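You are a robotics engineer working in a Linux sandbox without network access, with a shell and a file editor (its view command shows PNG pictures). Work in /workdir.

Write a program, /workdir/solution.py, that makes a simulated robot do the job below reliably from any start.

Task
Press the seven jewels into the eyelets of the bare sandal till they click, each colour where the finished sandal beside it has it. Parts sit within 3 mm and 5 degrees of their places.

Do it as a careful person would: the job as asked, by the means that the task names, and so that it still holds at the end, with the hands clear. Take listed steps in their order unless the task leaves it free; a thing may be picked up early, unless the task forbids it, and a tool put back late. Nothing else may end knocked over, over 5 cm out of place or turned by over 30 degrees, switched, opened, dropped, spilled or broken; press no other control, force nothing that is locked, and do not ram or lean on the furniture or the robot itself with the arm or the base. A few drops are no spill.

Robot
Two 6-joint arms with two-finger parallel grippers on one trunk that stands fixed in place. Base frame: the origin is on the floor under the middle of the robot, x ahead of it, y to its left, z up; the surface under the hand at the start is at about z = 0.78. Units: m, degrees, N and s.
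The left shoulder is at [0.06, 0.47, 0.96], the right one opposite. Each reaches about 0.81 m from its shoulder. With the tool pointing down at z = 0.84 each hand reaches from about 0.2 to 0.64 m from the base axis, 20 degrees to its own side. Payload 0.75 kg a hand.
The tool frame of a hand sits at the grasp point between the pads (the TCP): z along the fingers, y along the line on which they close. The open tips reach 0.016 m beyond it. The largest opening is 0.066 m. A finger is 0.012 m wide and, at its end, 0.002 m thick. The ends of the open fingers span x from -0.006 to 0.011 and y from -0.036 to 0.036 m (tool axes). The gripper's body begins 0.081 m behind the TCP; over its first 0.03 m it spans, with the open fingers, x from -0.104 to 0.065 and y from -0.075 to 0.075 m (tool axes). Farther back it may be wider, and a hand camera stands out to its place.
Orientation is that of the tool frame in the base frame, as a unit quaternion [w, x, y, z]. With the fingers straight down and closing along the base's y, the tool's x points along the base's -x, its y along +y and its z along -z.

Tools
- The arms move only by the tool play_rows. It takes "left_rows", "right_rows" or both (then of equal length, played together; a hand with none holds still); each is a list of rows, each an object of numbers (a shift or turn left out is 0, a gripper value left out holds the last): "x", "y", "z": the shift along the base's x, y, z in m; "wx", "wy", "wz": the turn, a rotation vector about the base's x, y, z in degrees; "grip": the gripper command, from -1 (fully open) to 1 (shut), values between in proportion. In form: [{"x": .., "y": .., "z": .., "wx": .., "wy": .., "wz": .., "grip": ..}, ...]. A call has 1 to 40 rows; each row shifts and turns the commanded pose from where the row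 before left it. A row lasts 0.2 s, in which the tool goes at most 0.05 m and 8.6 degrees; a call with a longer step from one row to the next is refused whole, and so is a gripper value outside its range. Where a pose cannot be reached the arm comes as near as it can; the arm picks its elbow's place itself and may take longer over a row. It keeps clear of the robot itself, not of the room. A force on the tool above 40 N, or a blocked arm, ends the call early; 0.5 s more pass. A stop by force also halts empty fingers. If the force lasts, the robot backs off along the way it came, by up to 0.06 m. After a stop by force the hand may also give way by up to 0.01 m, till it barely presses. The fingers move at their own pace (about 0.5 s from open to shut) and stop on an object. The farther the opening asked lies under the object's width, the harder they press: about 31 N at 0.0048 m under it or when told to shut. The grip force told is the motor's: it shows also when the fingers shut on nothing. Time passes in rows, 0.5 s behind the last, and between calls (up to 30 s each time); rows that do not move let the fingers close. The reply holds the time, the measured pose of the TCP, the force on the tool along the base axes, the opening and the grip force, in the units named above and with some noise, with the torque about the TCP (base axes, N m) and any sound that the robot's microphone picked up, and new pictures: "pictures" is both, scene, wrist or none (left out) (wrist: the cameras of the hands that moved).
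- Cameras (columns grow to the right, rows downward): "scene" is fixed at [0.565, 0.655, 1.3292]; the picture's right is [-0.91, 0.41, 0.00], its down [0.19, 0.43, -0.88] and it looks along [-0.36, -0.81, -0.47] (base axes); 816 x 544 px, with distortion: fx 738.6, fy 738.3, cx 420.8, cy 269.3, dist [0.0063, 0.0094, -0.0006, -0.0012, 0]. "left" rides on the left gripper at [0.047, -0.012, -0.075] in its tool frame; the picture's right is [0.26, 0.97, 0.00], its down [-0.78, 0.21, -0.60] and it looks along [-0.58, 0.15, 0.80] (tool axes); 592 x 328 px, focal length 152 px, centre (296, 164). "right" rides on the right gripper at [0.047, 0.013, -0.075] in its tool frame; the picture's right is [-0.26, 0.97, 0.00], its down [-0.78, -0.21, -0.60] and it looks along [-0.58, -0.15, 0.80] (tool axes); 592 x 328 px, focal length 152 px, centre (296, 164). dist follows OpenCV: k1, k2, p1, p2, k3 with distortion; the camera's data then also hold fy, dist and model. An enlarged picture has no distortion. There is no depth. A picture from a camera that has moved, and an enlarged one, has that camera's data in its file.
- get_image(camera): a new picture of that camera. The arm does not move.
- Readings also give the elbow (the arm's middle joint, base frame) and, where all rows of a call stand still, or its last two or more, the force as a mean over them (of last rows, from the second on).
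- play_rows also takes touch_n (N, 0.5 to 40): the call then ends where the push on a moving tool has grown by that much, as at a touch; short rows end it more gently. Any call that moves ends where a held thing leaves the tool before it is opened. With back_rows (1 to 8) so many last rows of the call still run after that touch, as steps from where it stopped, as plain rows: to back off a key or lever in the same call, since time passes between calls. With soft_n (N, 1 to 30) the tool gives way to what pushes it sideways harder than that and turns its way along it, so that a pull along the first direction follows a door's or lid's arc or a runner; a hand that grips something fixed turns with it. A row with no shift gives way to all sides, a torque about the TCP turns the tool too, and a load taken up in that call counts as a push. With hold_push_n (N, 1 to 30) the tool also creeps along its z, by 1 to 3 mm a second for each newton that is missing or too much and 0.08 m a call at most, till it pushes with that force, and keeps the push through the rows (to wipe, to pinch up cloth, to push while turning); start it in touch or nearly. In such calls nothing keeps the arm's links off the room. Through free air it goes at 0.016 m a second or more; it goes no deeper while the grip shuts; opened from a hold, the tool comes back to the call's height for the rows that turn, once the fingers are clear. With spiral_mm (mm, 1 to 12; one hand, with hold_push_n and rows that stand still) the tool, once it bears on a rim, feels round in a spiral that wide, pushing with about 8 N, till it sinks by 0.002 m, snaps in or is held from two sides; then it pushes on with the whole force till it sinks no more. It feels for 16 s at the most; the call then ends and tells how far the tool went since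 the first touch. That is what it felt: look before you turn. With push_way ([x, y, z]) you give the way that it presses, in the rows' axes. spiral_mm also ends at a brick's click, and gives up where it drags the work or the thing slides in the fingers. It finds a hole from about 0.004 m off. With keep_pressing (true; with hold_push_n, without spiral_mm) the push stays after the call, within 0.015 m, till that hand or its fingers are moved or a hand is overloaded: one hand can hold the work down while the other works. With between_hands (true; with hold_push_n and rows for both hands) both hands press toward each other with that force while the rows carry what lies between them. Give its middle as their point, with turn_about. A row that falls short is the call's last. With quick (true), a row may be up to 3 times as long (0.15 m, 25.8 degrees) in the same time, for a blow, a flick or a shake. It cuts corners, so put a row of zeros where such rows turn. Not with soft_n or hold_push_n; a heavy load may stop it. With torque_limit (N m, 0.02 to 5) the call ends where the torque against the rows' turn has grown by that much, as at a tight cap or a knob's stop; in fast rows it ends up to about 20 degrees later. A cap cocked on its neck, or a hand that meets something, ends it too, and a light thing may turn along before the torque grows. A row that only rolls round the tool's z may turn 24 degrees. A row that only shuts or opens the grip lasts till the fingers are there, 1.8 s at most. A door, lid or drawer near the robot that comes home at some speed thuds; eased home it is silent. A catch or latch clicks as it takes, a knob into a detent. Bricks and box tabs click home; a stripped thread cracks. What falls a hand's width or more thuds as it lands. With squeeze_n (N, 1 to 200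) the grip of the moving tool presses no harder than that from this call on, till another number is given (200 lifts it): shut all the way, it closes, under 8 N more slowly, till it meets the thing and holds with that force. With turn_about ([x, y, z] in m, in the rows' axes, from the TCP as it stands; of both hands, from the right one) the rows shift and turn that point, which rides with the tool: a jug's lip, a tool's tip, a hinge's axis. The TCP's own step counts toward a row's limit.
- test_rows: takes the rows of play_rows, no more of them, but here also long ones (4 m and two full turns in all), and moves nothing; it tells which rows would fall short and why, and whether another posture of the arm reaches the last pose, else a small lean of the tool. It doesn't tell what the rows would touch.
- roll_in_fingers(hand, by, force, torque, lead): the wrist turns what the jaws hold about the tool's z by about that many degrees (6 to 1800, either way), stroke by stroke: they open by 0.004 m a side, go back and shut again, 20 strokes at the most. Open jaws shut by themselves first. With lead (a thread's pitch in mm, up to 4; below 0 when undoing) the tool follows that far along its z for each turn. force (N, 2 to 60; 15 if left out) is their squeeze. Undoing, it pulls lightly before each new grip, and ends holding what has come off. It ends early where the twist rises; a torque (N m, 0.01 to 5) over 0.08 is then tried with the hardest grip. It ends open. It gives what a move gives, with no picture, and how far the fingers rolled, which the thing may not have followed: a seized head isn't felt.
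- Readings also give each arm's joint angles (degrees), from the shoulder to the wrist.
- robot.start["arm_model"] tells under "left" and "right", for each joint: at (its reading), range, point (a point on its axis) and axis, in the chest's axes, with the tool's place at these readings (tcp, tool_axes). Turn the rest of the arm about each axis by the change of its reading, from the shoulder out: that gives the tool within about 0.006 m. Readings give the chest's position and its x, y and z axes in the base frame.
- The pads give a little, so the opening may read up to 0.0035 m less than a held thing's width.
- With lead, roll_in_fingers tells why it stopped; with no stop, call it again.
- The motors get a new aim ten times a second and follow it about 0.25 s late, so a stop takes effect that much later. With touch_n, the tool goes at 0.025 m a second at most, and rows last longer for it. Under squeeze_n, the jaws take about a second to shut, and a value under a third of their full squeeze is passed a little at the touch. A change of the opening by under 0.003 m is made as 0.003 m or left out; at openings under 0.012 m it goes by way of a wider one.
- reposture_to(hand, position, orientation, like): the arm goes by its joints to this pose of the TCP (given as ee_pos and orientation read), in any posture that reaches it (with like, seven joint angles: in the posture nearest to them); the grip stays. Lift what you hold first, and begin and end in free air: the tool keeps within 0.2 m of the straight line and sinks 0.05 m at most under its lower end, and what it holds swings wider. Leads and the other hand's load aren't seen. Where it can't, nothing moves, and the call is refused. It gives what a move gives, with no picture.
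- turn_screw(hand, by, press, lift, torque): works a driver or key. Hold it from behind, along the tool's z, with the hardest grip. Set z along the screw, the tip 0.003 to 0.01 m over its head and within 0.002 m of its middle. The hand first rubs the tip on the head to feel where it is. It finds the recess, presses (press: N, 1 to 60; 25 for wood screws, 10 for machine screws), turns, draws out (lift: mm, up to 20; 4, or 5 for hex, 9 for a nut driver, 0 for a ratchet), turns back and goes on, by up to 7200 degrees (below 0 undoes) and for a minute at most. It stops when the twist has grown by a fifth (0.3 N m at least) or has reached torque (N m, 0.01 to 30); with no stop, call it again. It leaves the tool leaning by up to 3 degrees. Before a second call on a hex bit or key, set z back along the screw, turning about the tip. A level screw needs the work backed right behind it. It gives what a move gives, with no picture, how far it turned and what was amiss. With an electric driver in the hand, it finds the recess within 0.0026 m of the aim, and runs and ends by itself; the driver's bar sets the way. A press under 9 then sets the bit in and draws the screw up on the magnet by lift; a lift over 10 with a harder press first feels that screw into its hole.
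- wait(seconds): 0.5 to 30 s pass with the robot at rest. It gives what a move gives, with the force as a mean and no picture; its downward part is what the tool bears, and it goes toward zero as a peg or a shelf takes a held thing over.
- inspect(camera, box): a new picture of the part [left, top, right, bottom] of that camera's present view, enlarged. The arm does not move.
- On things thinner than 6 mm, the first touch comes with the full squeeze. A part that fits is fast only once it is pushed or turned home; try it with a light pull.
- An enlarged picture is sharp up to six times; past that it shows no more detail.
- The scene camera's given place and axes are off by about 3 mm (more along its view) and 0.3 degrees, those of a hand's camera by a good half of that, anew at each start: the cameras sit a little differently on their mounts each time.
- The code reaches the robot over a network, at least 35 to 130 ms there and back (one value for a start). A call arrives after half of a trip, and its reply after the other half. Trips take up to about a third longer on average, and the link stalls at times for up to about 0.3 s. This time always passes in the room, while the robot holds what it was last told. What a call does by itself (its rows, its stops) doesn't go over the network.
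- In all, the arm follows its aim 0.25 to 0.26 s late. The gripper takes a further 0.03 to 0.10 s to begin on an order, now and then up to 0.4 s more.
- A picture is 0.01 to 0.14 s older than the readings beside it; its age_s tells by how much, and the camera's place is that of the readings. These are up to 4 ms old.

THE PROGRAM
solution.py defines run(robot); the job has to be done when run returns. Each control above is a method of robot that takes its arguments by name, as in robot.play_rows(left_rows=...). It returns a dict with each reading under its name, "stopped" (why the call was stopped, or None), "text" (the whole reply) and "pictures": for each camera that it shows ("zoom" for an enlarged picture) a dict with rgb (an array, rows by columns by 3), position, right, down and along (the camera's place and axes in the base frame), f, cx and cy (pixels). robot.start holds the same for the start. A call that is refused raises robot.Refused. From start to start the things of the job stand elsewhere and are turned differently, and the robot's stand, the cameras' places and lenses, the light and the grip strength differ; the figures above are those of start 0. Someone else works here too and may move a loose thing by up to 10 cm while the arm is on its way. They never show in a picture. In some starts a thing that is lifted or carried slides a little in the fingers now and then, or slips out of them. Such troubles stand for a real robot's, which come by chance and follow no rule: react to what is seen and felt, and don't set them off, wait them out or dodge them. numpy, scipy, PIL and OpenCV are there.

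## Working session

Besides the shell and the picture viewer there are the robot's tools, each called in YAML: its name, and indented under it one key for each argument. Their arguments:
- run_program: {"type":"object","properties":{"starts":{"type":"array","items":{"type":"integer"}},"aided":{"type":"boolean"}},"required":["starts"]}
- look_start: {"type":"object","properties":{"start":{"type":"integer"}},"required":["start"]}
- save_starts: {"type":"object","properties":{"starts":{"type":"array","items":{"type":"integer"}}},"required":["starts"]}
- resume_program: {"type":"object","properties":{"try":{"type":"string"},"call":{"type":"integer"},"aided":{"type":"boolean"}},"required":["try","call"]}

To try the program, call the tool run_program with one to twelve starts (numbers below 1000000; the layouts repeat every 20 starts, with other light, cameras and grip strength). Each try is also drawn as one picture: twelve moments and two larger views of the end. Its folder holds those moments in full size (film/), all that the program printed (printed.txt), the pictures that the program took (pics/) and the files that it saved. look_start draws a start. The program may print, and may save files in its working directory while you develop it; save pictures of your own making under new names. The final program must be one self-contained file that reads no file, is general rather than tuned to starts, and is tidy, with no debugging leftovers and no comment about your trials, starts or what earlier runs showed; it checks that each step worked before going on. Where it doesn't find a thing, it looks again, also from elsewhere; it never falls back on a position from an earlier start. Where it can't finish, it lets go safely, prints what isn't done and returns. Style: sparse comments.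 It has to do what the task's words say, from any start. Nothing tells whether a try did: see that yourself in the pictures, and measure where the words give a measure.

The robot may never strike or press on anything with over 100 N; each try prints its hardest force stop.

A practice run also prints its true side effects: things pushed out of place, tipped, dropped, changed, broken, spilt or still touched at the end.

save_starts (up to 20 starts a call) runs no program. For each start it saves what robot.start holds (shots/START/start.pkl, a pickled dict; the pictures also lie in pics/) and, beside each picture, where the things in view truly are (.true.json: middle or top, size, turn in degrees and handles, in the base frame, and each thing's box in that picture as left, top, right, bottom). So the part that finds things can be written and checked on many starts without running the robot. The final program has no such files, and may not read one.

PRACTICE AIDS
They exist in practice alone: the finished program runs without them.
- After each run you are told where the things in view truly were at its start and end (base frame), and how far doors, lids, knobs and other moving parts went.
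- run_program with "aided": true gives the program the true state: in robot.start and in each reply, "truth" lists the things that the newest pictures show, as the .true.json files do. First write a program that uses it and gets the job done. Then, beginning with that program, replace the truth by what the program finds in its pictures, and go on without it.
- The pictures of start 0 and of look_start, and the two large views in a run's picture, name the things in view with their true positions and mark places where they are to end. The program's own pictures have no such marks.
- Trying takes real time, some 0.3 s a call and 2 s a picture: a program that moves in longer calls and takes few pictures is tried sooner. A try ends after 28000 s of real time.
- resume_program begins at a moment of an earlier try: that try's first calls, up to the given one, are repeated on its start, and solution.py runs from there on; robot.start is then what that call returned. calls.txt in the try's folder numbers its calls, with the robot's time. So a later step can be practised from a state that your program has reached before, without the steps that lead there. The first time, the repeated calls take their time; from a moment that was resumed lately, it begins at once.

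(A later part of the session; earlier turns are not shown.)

```bash
cd /workdir; cmp solution.py runs/041_start435/solution.py && echo same; python3 - <<'E'
import glob,cv2,numpy as np
T=[]
for d in sorted(glob.glob('runs/041_*')):
    f=sorted(glob.glob(d+'/pics/*_zoom.png'),key=lambda f:int(f.split('/')[-1].split('_')[0]))[-1]
    im=cv2.imread(f); h,w=im.shape[:2]; im=im[:,w//2-int(h*.62):w//2+int(h*.62)]
    im=cv2.resize(im,(300,242),interpolation=cv2.INTER_AREA); cv2.putText(im,d[-3:],(4,18),0,.6,(255,255,255),2); T.append(im)
cv2.imwrite('v/m.png',np.vstack([np.hstack(T[i:i+4]) for i in (0,4,8)]))
E
```

```text
same
```

View /workdir/v/m.png

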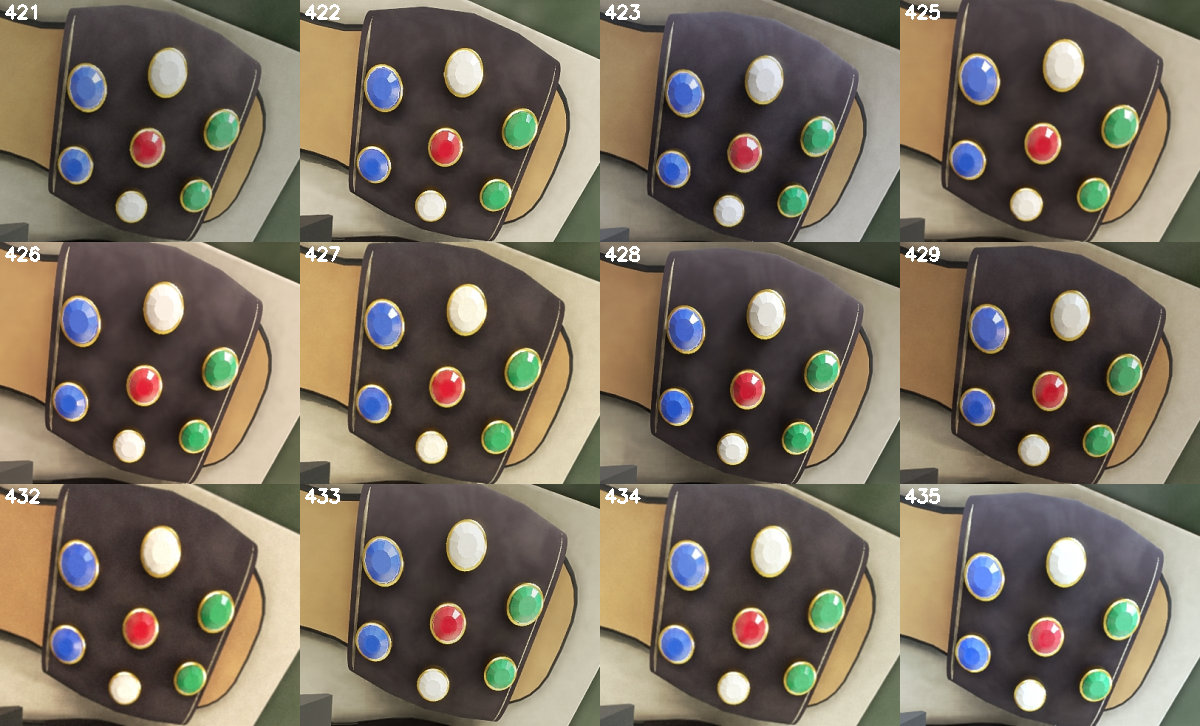

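run_program:
  starts: [436,437,438,439,440,444,450,451]

```text
start 436: the program ran to its end; ended at 1211 s after 780 calls; force stops 0; side effects: none; picture: runs/042_start436/film.png
truly, at the start (base frame, m): red jewel middle [0.373, -0.283, 0.788], turned 26.0 degrees; white jewel middle [0.365, -0.106, 0.802], turned 71.0 degrees; white jewel middle [0.444, -0.273, 0.788], turned 26.0 degrees; green jewel middle [0.329, -0.18, 0.8], turned 32.0 degrees; green jewel middle [0.487, -0.271, 0.788], turned 14.0 degrees; blue jewel middle [0.4, -0.143, 0.807], turned -90.0 degrees; blue jewel middle [0.44, -0.143, 0.807], turned -90.0 degrees; bare sandal middle [0.378, 0.07, 0.822], turned 90.0 degrees; sandal board middle [0.44, 0.0, 0.792], turned -90.0 degrees; finished sandal middle [0.502, 0.07, 0.829], turned 90.0 degrees; middle bench drawer middle [0.456, 0.02, 0.662], slid to 0.0 (shut 0.0, open 0.33)
truly, at the end (base frame, m): red jewel middle [0.378, 0.118, 0.853], turned -76.0 degrees; white jewel middle [0.406, 0.118, 0.853], turned 139.0 degrees; white jewel middle [0.35, 0.118, 0.853], turned -98.0 degrees; green jewel middle [0.393, 0.149, 0.851], turned -64.0 degrees; green jewel middle [0.363, 0.149, 0.851], turned -95.0 degrees; blue jewel middle [0.392, 0.087, 0.856], turned -40.0 degrees; blue jewel middle [0.362, 0.087, 0.856], turned -47.0 degrees; bare sandal middle [0.377, 0.07, 0.822], turned 90.0 degrees; finished sandal middle [0.502, 0.07, 0.829], turned 90.0 degrees; right bench drawer middle [0.456, -0.487, 0.662], slid to 0.0 (shut 0.0, open 0.33); sandal board middle [0.44, 0.0, 0.792], turned -90.0 degrees; school shoe middle [0.669, 0.385, 0.815], turned 4.0 degrees; school shoe middle [0.671,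 0.275, 0.815], turned 4.0 degrees; left bench drawer middle [0.456, 0.527, 0.662], slid to 0.0 (shut 0.0, open 0.33); olive duster middle [0.656, 0.134, 0.793], its own corners [[0.718, 0.196, 0.781], [0.599, 0.175, 0.782], [0.599, 0.105, 0.782], [0.72, 0.099, 0.782]], 36% lying open
truly, parts that move: middle bench drawer slides from 0 (shut) to 330 (open) mm: 0 at the start, 0 to 0 on the way, 0 at the end; left bench drawer slides from 0 (shut) to 330 (open) mm: 0 at the start, 0 to 0 on the way, 0 at the end; right bench drawer slides from 0 (shut) to 330 (open) mm: 0 at the start, 0 to 0 on the way, 0 at the end; left small cupboard door turns from 0 (shut) to 112 (open) degrees: 0 at the start, 0 to 0 on the way, 0 at the end; right small cupboard door turns from 0 (shut) to 112 (open) degrees: 0 at the start, 0 to 0 on the way, 0 at the end
A step did not work: the hand came down beside the eyelet.
A step did not work: the jewel is not where it was.
A jewel has come loose again.
All seven jewels have clicked in and match the sample.

start 437: the program ran to its end; ended at 959 s after 599 calls; force stops 0; side effects: none; picture: runs/042_start437/film.png
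truly, at the start (base frame, m): red jewel middle [0.4, -0.143, 0.788], turned -10.0 degrees; white jewel middle [0.381, -0.118, 0.8], turned 169.0 degrees; white jewel middle [0.439, -0.146, 0.788], turned -43.0 degrees; green jewel middle [0.328, -0.145, 0.788], turned -144.0 degrees; green jewel middle [0.478, -0.153, 0.788], turned 0.0 degrees; blue jewel middle [0.364, -0.01, 0.8], turned -114.0 degrees; blue jewel middle [0.484, -0.008, 0.8], turned 64.0 degrees; bare sandal middle [0.378, 0.17, 0.822], turned 90.0 degrees; sandal board middle [0.44, 0.1, 0.792], turned -90.0 degrees; finished sandal middle [0.502, 0.17, 0.829], turned 90.0 degrees; middle bench drawer middle [0.456, 0.12, 0.662], slid to 0.0 (shut 0.0, open 0.33)
truly, at the end (base frame, m): red jewel middle [0.374, 0.22, 0.853], turned -82.0 degrees; white jewel middle [0.346, 0.22, 0.853], turned -95.0 degrees; white jewel middle [0.402, 0.22, 0.853], turned 116.0 degrees; green jewel middle [0.389, 0.251, 0.851], turned -97.0 degrees; green jewel middle [0.359, 0.251, 0.851], turned -81.0 degrees; blue jewel middle [0.39, 0.189, 0.856], turned -71.0 degrees; blue jewel middle [0.36, 0.189, 0.856], turned -35.0 degrees; bare sandal middle [0.375, 0.172, 0.822], turned 90.0 degrees; finished sandal middle [0.5, 0.168, 0.829], turned 89.0 degrees; sandal board middle [0.437, 0.099, 0.792], turned -91.0 degrees; right bench drawer middle [0.456, -0.387, 0.662], slid to 0.0 (shut 0.0, open 0.33); olive duster middle [0.656, 0.234, 0.793], its own corners [[0.718, 0.296, 0.781], [0.599, 0.275, 0.782], [0.599, 0.204, 0.782], [0.72, 0.198, 0.782]], 36% lying open; school shoe middle [0.671, 0.375, 0.815], turned 4.0 degrees; middle bench drawer middle [0.456, 0.12, 0.662], slid to 0.0 (shut 0.0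, open 0.33); school shoe middle [0.669, 0.485, 0.815], turned 4.0 degrees
truly, parts that move: middle bench drawer slides from 0 (shut) to 330 (open) mm: 0 at the start, 0 to 0 on the way, 0 at the end; right bench drawer slides from 0 (shut) to 330 (open) mm: 0 at the start, 0 to 0 on the way, 0 at the end; left small cupboard door turns from 0 (shut) to 112 (open) degrees: 0 at the start, 0 to 0 on the way, 0 at the end; right small cupboard door turns from 0 (shut) to 112 (open) degrees: 0 at the start, 0 to 0 on the way, 0 at the end
All seven jewels have clicked in and match the sample.

start 438: the program ran to its end; ended at 943 s after 605 calls; force stops 0; side effects: none; picture: runs/042_start438/film.png
truly, at the start (base frame, m): red jewel middle [0.424, -0.069, 0.8], turned 18.0 degrees; white jewel middle [0.329, 0.015, 0.8], turned -146.0 degrees; white jewel middle [0.465, -0.1, 0.788], turned 7.0 degrees; green jewel middle [0.326, -0.118, 0.788], turned -164.0 degrees; green jewel middle [0.529, 0.05, 0.8], turned 4.0 degrees; blue jewel middle [0.362, 0.045, 0.8], turned 11.0 degrees; blue jewel middle [0.44, 0.007, 0.807], turned -90.0 degrees; bare sandal middle [0.378, 0.22, 0.822], turned 90.0 degrees; sandal board middle [0.44, 0.15, 0.792], turned -90.0 degrees; finished sandal middle [0.502, 0.22, 0.829], turned 90.0 degrees; right bench drawer middle [0.456, -0.337, 0.662], slid to 0.0 (shut 0.0, open 0.33)
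truly, at the end (base frame, m): red jewel middle [0.379, 0.269, 0.853], turned -76.0 degrees; white jewel middle [0.407, 0.27, 0.853], turned -46.0 degrees; white jewel middle [0.351, 0.269, 0.853], turned -86.0 degrees; green jewel middle [0.363, 0.3, 0.851], turned 171.0 degrees; green jewel middle [0.393, 0.301, 0.851], turned -160.0 degrees; blue jewel middle [0.364, 0.238, 0.856], turned -133.0 degrees; blue jewel middle [0.394, 0.239, 0.856], turned 18.0 degrees; bare sandal middle [0.379, 0.221, 0.822], turned 91.0 degrees; finished sandal middle [0.502, 0.22, 0.829], turned 90.0 degrees; sandal board middle [0.44, 0.15, 0.792], turned -90.0 degrees; right bench drawer middle [0.456, -0.337, 0.662], slid to 0.0 (shut 0.0, open 0.33); middle bench drawer middle [0.456, 0.17, 0.662], slid to 0.0 (shut 0.0, open 0.33); olive duster middle [0.656, 0.284, 0.793], its own corners [[0.718, 0.346, 0.781], [0.599, 0.325, 0.782], [0.599, 0.255, 0.782], [0.72, 0.249, 0.782]], 36% lying open; school shoe middle [0.671, 0.425, 0.815], turned 4.0 degrees; school shoe middle [0.669, 0.535, 0.815], turned 4.0 degrees
truly, parts that move: right bench drawer slides from 0 (shut) to 330 (open) mm: 0 at the start, 0 to 0 on the way, 0 at the end; middle bench drawer slides from 0 (shut) to 330 (open) mm: 0 at the start, 0 to 0 on the way, 0 at the end; right small cupboard door turns from 0 (shut) to 112 (open) degrees: 0 at the start, 0 to 0 on the way, 0 at the end; left small cupboard door turns from 0 (shut) to 112 (open) degrees: 0 at the start, 0 to 0 on the way, 0 at the end
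All seven jewels have clicked in and match the sample.

start 439: the program ran to its end; ended at 1329 s after 877 calls; force stops 0; side effects: none; picture: runs/042_start439/film.png
truly, at the start (base frame, m): red jewel middle [0.279, -0.182, 0.8], turned -4.0 degrees; white jewel middle [0.31, -0.143, 0.807], turned -90.0 degrees; white jewel middle [0.39, -0.187, 0.807], turned -90.0 degrees; green jewel middle [0.343, -0.217, 0.8], turned -3.0 degrees; green jewel middle [0.439, -0.226, 0.8], turned 51.0 degrees; blue jewel middle [0.317, -0.089, 0.8], turned 107.0 degrees; blue jewel middle [0.39, -0.143, 0.807], turned -90.0 degrees; bare sandal middle [0.328, 0.07, 0.822], turned 90.0 degrees; finished sandal middle [0.452, 0.07, 0.829], turned 90.0 degrees; sandal board middle [0.39, 0.0, 0.792], turned -90.0 degrees; olive duster middle [0.606, 0.134, 0.793], its own corners [[0.668, 0.196, 0.781], [0.549, 0.175, 0.782], [0.549, 0.104, 0.782], [0.67, 0.098, 0.782]], 36% lying open; right small cupboard door middle [0.774, -0.419, 1.002], turned to 0.0 degrees (shut 0.0, open 112.0); school shoe middle [0.621, 0.275, 0.815], turned 4.0 degrees; tie of the olive duster middle [0.705, 0.13, 0.782]
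truly, at the end (base frame, m): red jewel middle [0.327, 0.12, 0.853], turned -99.0 degrees; white jewel middle [0.355, 0.12, 0.853], turned 8.0 degrees; white jewel middle [0.299, 0.119, 0.853], turned -170.0 degrees; green jewel middle [0.341, 0.151, 0.851], turned -100.0 degrees; green jewel middle [0.311, 0.15, 0.851], turned -82.0 degrees; blue jewel middle [0.343, 0.089, 0.856], turned -100.0 degrees; blue jewel middle [0.313, 0.088, 0.856], turned -9.0 degrees; bare sandal middle [0.328, 0.072, 0.822], turned 92.0 degrees; finished sandal middle [0.452, 0.07, 0.829], turned 90.0 degrees; school shoe middle [0.619, 0.385, 0.815], turned 4.0 degrees; school shoe middle [0.621, 0.275, 0.815], turned 4.0 degrees; sandal board middle [0.39, 0.0, 0.792], turned -90.0 degrees; olive duster middle [0.606, 0.134, 0.793], its own corners [[0.668, 0.196, 0.781], [0.549, 0.175, 0.782], [0.549, 0.104, 0.782], [0.67, 0.098, 0.782]], 36% lying open; flat sandal middle [0.624, 0.537, 0.807], turned -12.0 degrees
truly, parts that move: right small cupboard door turns from 0 (shut) to 112 (open) degrees: 0 at the start, 0 to 0 on the way, 0 at the end; left small cupboard door turns from 0 (shut) to 112 (open) degrees: 0 at the start, 0 to 0 on the way, 0 at the end
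A step did not work: the jewel is not where it was.
All seven jewels have clicked in and match the sample.

start 440: the program ran to its end; ended at 1228 s after 836 calls; force stops 0; side effects: none; picture: runs/042_start440/film.png
truly, at the start (base frame, m): red jewel middle [0.352, -0.156, 0.788], turned -116.0 degrees; white jewel middle [0.409, -0.002, 0.8], turned 77.0 degrees; white jewel middle [0.447, -0.125, 0.8], turned 158.0 degrees; green jewel middle [0.399, -0.143, 0.788], turned -50.0 degrees; green jewel middle [0.525, -0.057, 0.8], turned 44.0 degrees; blue jewel middle [0.303, -0.055, 0.787], turned -9.0 degrees; blue jewel middle [0.44, -0.043, 0.807], turned -90.0 degrees; bare sandal middle [0.378, 0.17, 0.822], turned 90.0 degrees; sandal board middle [0.44, 0.1, 0.792], turned -90.0 degrees; finished sandal middle [0.502, 0.17, 0.829], turned 90.0 degrees; middle bench drawer middle [0.456, 0.12, 0.662], slid to 0.0 (shut 0.0, open 0.33); olive duster middle [0.656, 0.234, 0.793], its own corners [[0.718, 0.296, 0.781], [0.599, 0.275, 0.782], [0.599, 0.204, 0.782], [0.72, 0.198, 0.782]], 36% lying open
truly, at the end (base frame, m): red jewel middle [0.378, 0.218, 0.853], turned -45.0 degrees; white jewel middle [0.35, 0.217, 0.853], turned -122.0 degrees; white jewel middle [0.406, 0.218, 0.853], turned -95.0 degrees; green jewel middle [0.393, 0.249, 0.851], turned -76.0 degrees; green jewel middle [0.363, 0.248, 0.851], turned -136.0 degrees; blue jewel middle [0.363, 0.186, 0.856], turned 136.0 degrees; blue jewel middle [0.393, 0.187, 0.856], turned 81.0 degrees; bare sandal middle [0.378, 0.17, 0.822], turned 91.0 degrees; finished sandal middle [0.502, 0.17, 0.829], turned 90.0 degrees; sandal board middle [0.44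, 0.1, 0.792], turned -90.0 degrees; right bench drawer middle [0.456, -0.387, 0.662], slid to 0.0 (shut 0.0, open 0.33); olive duster middle [0.656, 0.234, 0.793], its own corners [[0.718, 0.296, 0.781], [0.599, 0.275, 0.782], [0.599, 0.204, 0.782], [0.72, 0.198, 0.782]], 36% lying open; school shoe middle [0.671, 0.375, 0.815], turned 4.0 degrees; middle bench drawer middle [0.456, 0.12, 0.662], slid to 0.0 (shut 0.0, open 0.33); school shoe middle [0.669, 0.485, 0.815], turned 4.0 degrees
truly, parts that move: middle bench drawer slides from 0 (shut) to 330 (open) mm: 0 at the start, 0 to 0 on the way, 0 at the end; right bench drawer slides from 0 (shut) to 330 (open) mm: 0 at the start, 0 to 0 on the way, 0 at the end; left small cupboard door turns from 0 (shut) to 112 (open) degrees: 0 at the start, 0 to 0 on the way, 0 at the end; right small cupboard door turns from 0 (shut) to 112 (open) degrees: 0 at the start, 0 to 0 on the way, 0 at the end
A step did not work: something is in the fingers' way.
A step did not work: the hand came down beside the eyelet.
A step did not work: something is in the fingers' way.
A step did not work: the right arm was stopped (stopped in row 6 (right hand): the held thing left the tool; the commanded pose is now the measured one).
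All seven jewels have clicked in and match the sample.

start 444: the program ran to its end; ended at 928 s after 653 calls; force stops 0; side effects: none; picture: runs/042_start444/film.png
truly, at the start (base frame, m): red jewel middle [0.415, -0.157, 0.788], turned -40.0 degrees; white jewel middle [0.358, 0.008, 0.8], turned 75.0 degrees; white jewel middle [0.455, -0.126, 0.802], turned -86.0 degrees; green jewel middle [0.366, -0.141, 0.788], turned 2.0 degrees; green jewel middle [0.502, 0.0, 0.8], turned 73.0 degrees; blue jewel middle [0.4, -0.043, 0.807], turned -90.0 degrees; blue jewel middle [0.404, 0.003, 0.8], turned 67.0 degrees; bare sandal middle [0.378, 0.17, 0.822], turned 90.0 degrees; sandal board middle [0.44, 0.1, 0.792], turned -90.0 degrees; finished sandal middle [0.502, 0.17, 0.829], turned 90.0 degrees; right bench drawer middle [0.456, -0.387, 0.662], slid to 0.0 (shut 0.0, open 0.33)
truly, at the end (base frame, m): red jewel middle [0.378, 0.218, 0.853], turned -76.0 degrees; white jewel middle [0.35, 0.218, 0.853], turned -97.0 degrees; white jewel middle [0.406, 0.218, 0.853], turned -12.0 degrees; green jewel middle [0.393, 0.249, 0.851], turned 50.0 degrees; green jewel middle [0.363, 0.249, 0.851], turned -57.0 degrees; blue jewel middle [0.364, 0.187, 0.856], turned 47.0 degrees; blue jewel middle [0.394, 0.187, 0.856], turned -104.0 degrees; bare sandal middle [0.379, 0.17, 0.822], turned 90.0 degrees; finished sandal middle [0.502, 0.17, 0.829], turned 90.0 degrees; sandal board middle [0.44, 0.1, 0.792], turned -90.0 degrees; right bench drawer middle [0.456, -0.387, 0.662], slid to 0.0 (shut 0.0, open 0.33); olive duster middle [0.656, 0.234, 0.793], its own corners [[0.718, 0.296, 0.781], [0.599, 0.275, 0.782], [0.599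, 0.205, 0.782], [0.72, 0.199, 0.782]], 36% lying open; school shoe middle [0.671, 0.375, 0.815], turned 4.0 degrees; middle bench drawer middle [0.456, 0.12, 0.662], slid to 0.0 (shut 0.0, open 0.33); school shoe middle [0.669, 0.485, 0.815], turned 4.0 degrees
truly, parts that move: right bench drawer slides from 0 (shut) to 330 (open) mm: 0 at the start, 0 to 0 on the way, 0 at the end; middle bench drawer slides from 0 (shut) to 330 (open) mm: 0 at the start, 0 to 0 on the way, 0 at the end; left small cupboard door turns from 0 (shut) to 112 (open) degrees: 0 at the start, 0 to 0 on the way, 0 at the end; left bench drawer slides from 0 (shut) to 330 (open) mm: 0 at the start, 0 to 0 on the way, 0 at the end; right small cupboard door turns from 0 (shut) to 112 (open) degrees: 0 at the start, 0 to 0 on the way, 0 at the end
All seven jewels have clicked in and match the sample.

start 450: the program ran to its end; ended at 1265 s after 856 calls; force stops 0; side effects: none; picture: runs/042_start450/film.png
truly, at the start (base frame, m): red jewel middle [0.418, -0.215, 0.788], turned 48.0 degrees; white jewel middle [0.366, -0.062, 0.802], turned 109.0 degrees; white jewel middle [0.457, -0.167, 0.8], turned 103.0 degrees; green jewel middle [0.36, -0.137, 0.807], turned -90.0 degrees; green jewel middle [0.579, -0.093, 0.79], turned -69.0 degrees; blue jewel middle [0.425, -0.063, 0.8], turned 92.0 degrees; blue jewel middle [0.461, -0.059, 0.8], turned 86.0 degrees; bare sandal middle [0.378, 0.12, 0.822], turned 90.0 degrees; sandal board middle [0.44, 0.05, 0.792], turned -90.0 degrees; finished sandal middle [0.502, 0.12, 0.829], turned 90.0 degrees; middle bench drawer middle [0.456, 0.07, 0.662], slid to 0.0 (shut 0.0, open 0.33); olive duster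 middle [0.656, 0.184, 0.793], its own corners [[0.718, 0.246, 0.781], [0.599, 0.225, 0.782], [0.599, 0.154, 0.782], [0.72, 0.148, 0.782]], 36% lying open
truly, at the end (base frame, m): red jewel middle [0.377, 0.168, 0.853], turned -102.0 degrees; white jewel middle [0.349, 0.168, 0.853], turned -101.0 degrees; white jewel middle [0.405, 0.168, 0.853], turned -102.0 degrees; green jewel middle [0.362, 0.199, 0.851], turned 11.0 degrees; green jewel middle [0.392, 0.199, 0.851], turned -78.0 degrees; blue jewel middle [0.362, 0.137, 0.856], turned -75.0 degrees; blue jewel middle [0.392, 0.137, 0.856], turned -103.0 degrees; bare sandal middle [0.377, 0.12, 0.822], turned 90.0 degrees; finished sandal middle [0.502, 0.12, 0.829], turned 90.0 degrees; right bench drawer middle [0.456, -0.437, 0.662], slid to 0.0 (shut 0.0, open 0.33); sandal board middle [0.44, 0.05, 0.792], turned -90.0 degrees; school shoe middle [0.671, 0.325, 0.815], turned 4.0 degrees; school shoe middle [0.669, 0.435, 0.815], turned 4.0 degrees; olive duster middle [0.656, 0.184, 0.793], its own corners [[0.718, 0.246, 0.781], [0.599, 0.225, 0.782], [0.599, 0.154, 0.782], [0.72, 0.148, 0.782]], 36% lying open; middle bench drawer middle [0.456, 0.07, 0.662], slid to 0.0 (shut 0.0, open 0.33)
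truly, parts that move: middle bench drawer slides from 0 (shut) to 330 (open) mm: 0 at the start, 0 to 0 on the way, 0 at the end; right bench drawer slides from 0 (shut) to 330 (open) mm: 0 at the start, 0 to 0 on the way, 0 at the end; left small cupboard door turns from 0 (shut) to 112 (open) degrees: 0 at the start, 0 to 0 on the way, 0 at the end; right small cupboard door turns from 0 (shut) to 112 (open) degrees: 0 at the start, 0 to 0 on the way, 0 at the end
A step did not work: the hand came down beside the eyelet.
A step did not work: the jewel lies otherwise than it seemed.
All seven jewels have clicked in and match the sample.

start 451: the program ran to its end; ended at 1087 s after 666 calls; force stops 0; side effects: none; picture: runs/042_start451/film.png
truly, at the start (base frame, m): red jewel middle [0.373, -0.121, 0.788], turned -42.0 degrees; white jewel middle [0.322, 0.013, 0.802], turned 168.0 degrees; white jewel middle [0.42, -0.18, 0.788], turned 91.0 degrees; green jewel middle [0.339, -0.102, 0.788], turned 143.0 degrees; green jewel middle [0.56, -0.096, 0.788], turned -47.0 degrees; blue jewel middle [0.4, 0.007, 0.807], turned -90.0 degrees; blue jewel middle [0.452, 0.039, 0.8], turned 142.0 degrees; bare sandal middle [0.378, 0.22, 0.822], turned 90.0 degrees; sandal board middle [0.44, 0.15, 0.792], turned -90.0 degrees; finished sandal middle [0.502, 0.22, 0.829], turned 90.0 degrees; middle bench drawer middle [0.456, 0.17, 0.662], slid to 0.0 (shut 0.0, open 0.33); olive duster middle [0.656, 0.284, 0.793], its own corners [[0.718, 0.346, 0.781], [0.599, 0.325, 0.782], [0.599, 0.255, 0.782], [0.72, 0.249, 0.782]], 36% lying open; right bench drawer middle [0.456, -0.337, 0.662], slid to 0.0 (shut 0.0, open 0.33)
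truly, at the end (base frame, m): red jewel middle [0.377, 0.269, 0.853], turned -100.0 degrees; white jewel middle [0.405, 0.269, 0.853], turned -77.0 degrees; white jewel middle [0.349, 0.268, 0.853], turned -165.0 degrees; green jewel middle [0.361, 0.3, 0.851], turned -82.0 degrees; green jewel middle [0.391, 0.3, 0.851], turned 140.0 degrees; blue jewel middle [0.392, 0.238, 0.856], turned 11.0 degrees; blue jewel middle [0.362, 0.238, 0.856], turned -101.0 degrees; bare sandal middle [0.377, 0.221, 0.822], turned 91.0 degrees; finished sandal middle [0.502, 0.22, 0.829], turned 90.0 degrees; sandal board middle [0.44, 0.15, 0.792], turned -90.0 degrees; right bench drawer middle [0.456, -0.337, 0.662], slid to 0.0 (shut 0.0, open 0.33); olive duster middle [0.656, 0.284, 0.793], its own corners [[0.718, 0.346, 0.781], [0.599, 0.325, 0.782], [0.599, 0.255, 0.782], [0.72, 0.249, 0.782]], 36% lying open; middle bench drawer middle [0.456, 0.17, 0.662], slid to 0.0 (shut 0.0, open 0.33); school shoe middle [0.671, 0.425, 0.815], turned 4.0 degrees; school shoe middle [0.669, 0.535, 0.815], turned 4.0 degrees
truly, parts that move: middle bench drawer slides from 0 (shut) to 330 (open) mm: 0 at the start, 0 to 0 on the way, 0 at the end; right bench drawer slides from 0 (shut) to 330 (open) mm: 0 at the start, 0 to 0 on the way, 0 at the end; left small cupboard door turns from 0 (shut) to 112 (open) degrees: 0 at the start, 0 to 0 on the way, 0 at the end; left bench drawer slides from 0 (shut) to 330 (open) mm: 0 at the start, 0 to 0 on the way, 0 at the end; right small cupboard door turns from 0 (shut) to 112 (open) degrees: 0 at the start, 0 to 0 on the way, 0 at the end
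All seven jewels have clicked in and match the sample.
```

```bash
cd /workdir; cmp solution.py runs/042_start451/solution.py && echo same; grep -n "^import\|^from" solution.py; grep -c "open(\|truth\|imwrite\|pickle" solution.py; for d in runs/041_* runs/042_*; do grep -q "did not work" $d/printed.txt && echo -n "${d: -3} "; done; echo; cat runs/041_*/printed.txt runs/042_*/printed.txt | sort | uniq -c; python3 - <<'E'
import glob,cv2,numpy as np
T=[]
for d in sorted(glob.glob('runs/042_*')):
    f=sorted(glob.glob(d+'/pics/*_zoom.png'),key=lambda f:int(f.split('/')[-1].split('_')[0]))[-1]
    im=cv2.imread(f); h,w=im.shape[:2]; im=im[:,w//2-int(h*.62):w//2+int(h*.62)]
    im=cv2.resize(im,(300,242),interpolation=cv2.INTER_AREA); cv2.putText(im,d[-3:],(4,18),0,.6,(255,255,255),2); T.append(im)
cv2.imwrite('v/m.png',np.vstack([np.hstack(T[i:i+4]) for i in (0,4)]))
E
```

```text
same
1:import contextlib
2:import copy
3:import functools
4:import itertools
6:import cv2
7:import numpy as np
8:from scipy.optimize import least_squares
9:from scipy.spatial.transform import Rotation
0
421 422 423 425 426 428 435 436 439 440 450 
      1 A jewel has come loose again.
      3 A step did not work: something is in the fingers' way.
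      3 A step did not work: the fingers did not close on the jewel.
      8 A step did not work: the hand came down beside the eyelet.
      7 A step did not work: the jewel is not where it was.
      1 A step did not work: the jewel lies otherwise than it seemed.
      1 A step did not work: the right arm was stopped (stopped in row 6 (right hand): the held thing left the tool; the commanded pose is now the measured one).
     20 All seven jewels have clicked in and match the sample.
```

View /workdir/v/m.png

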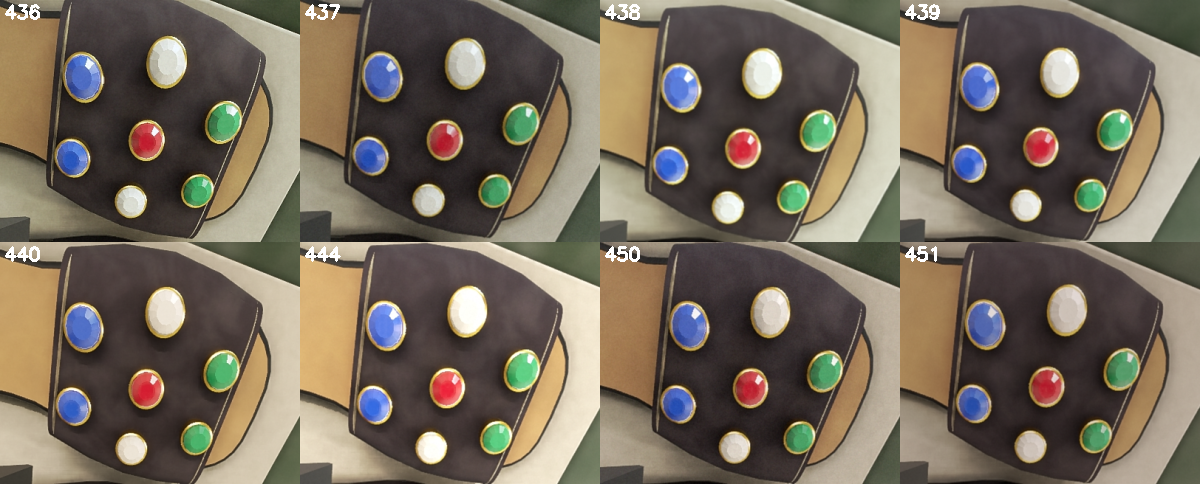

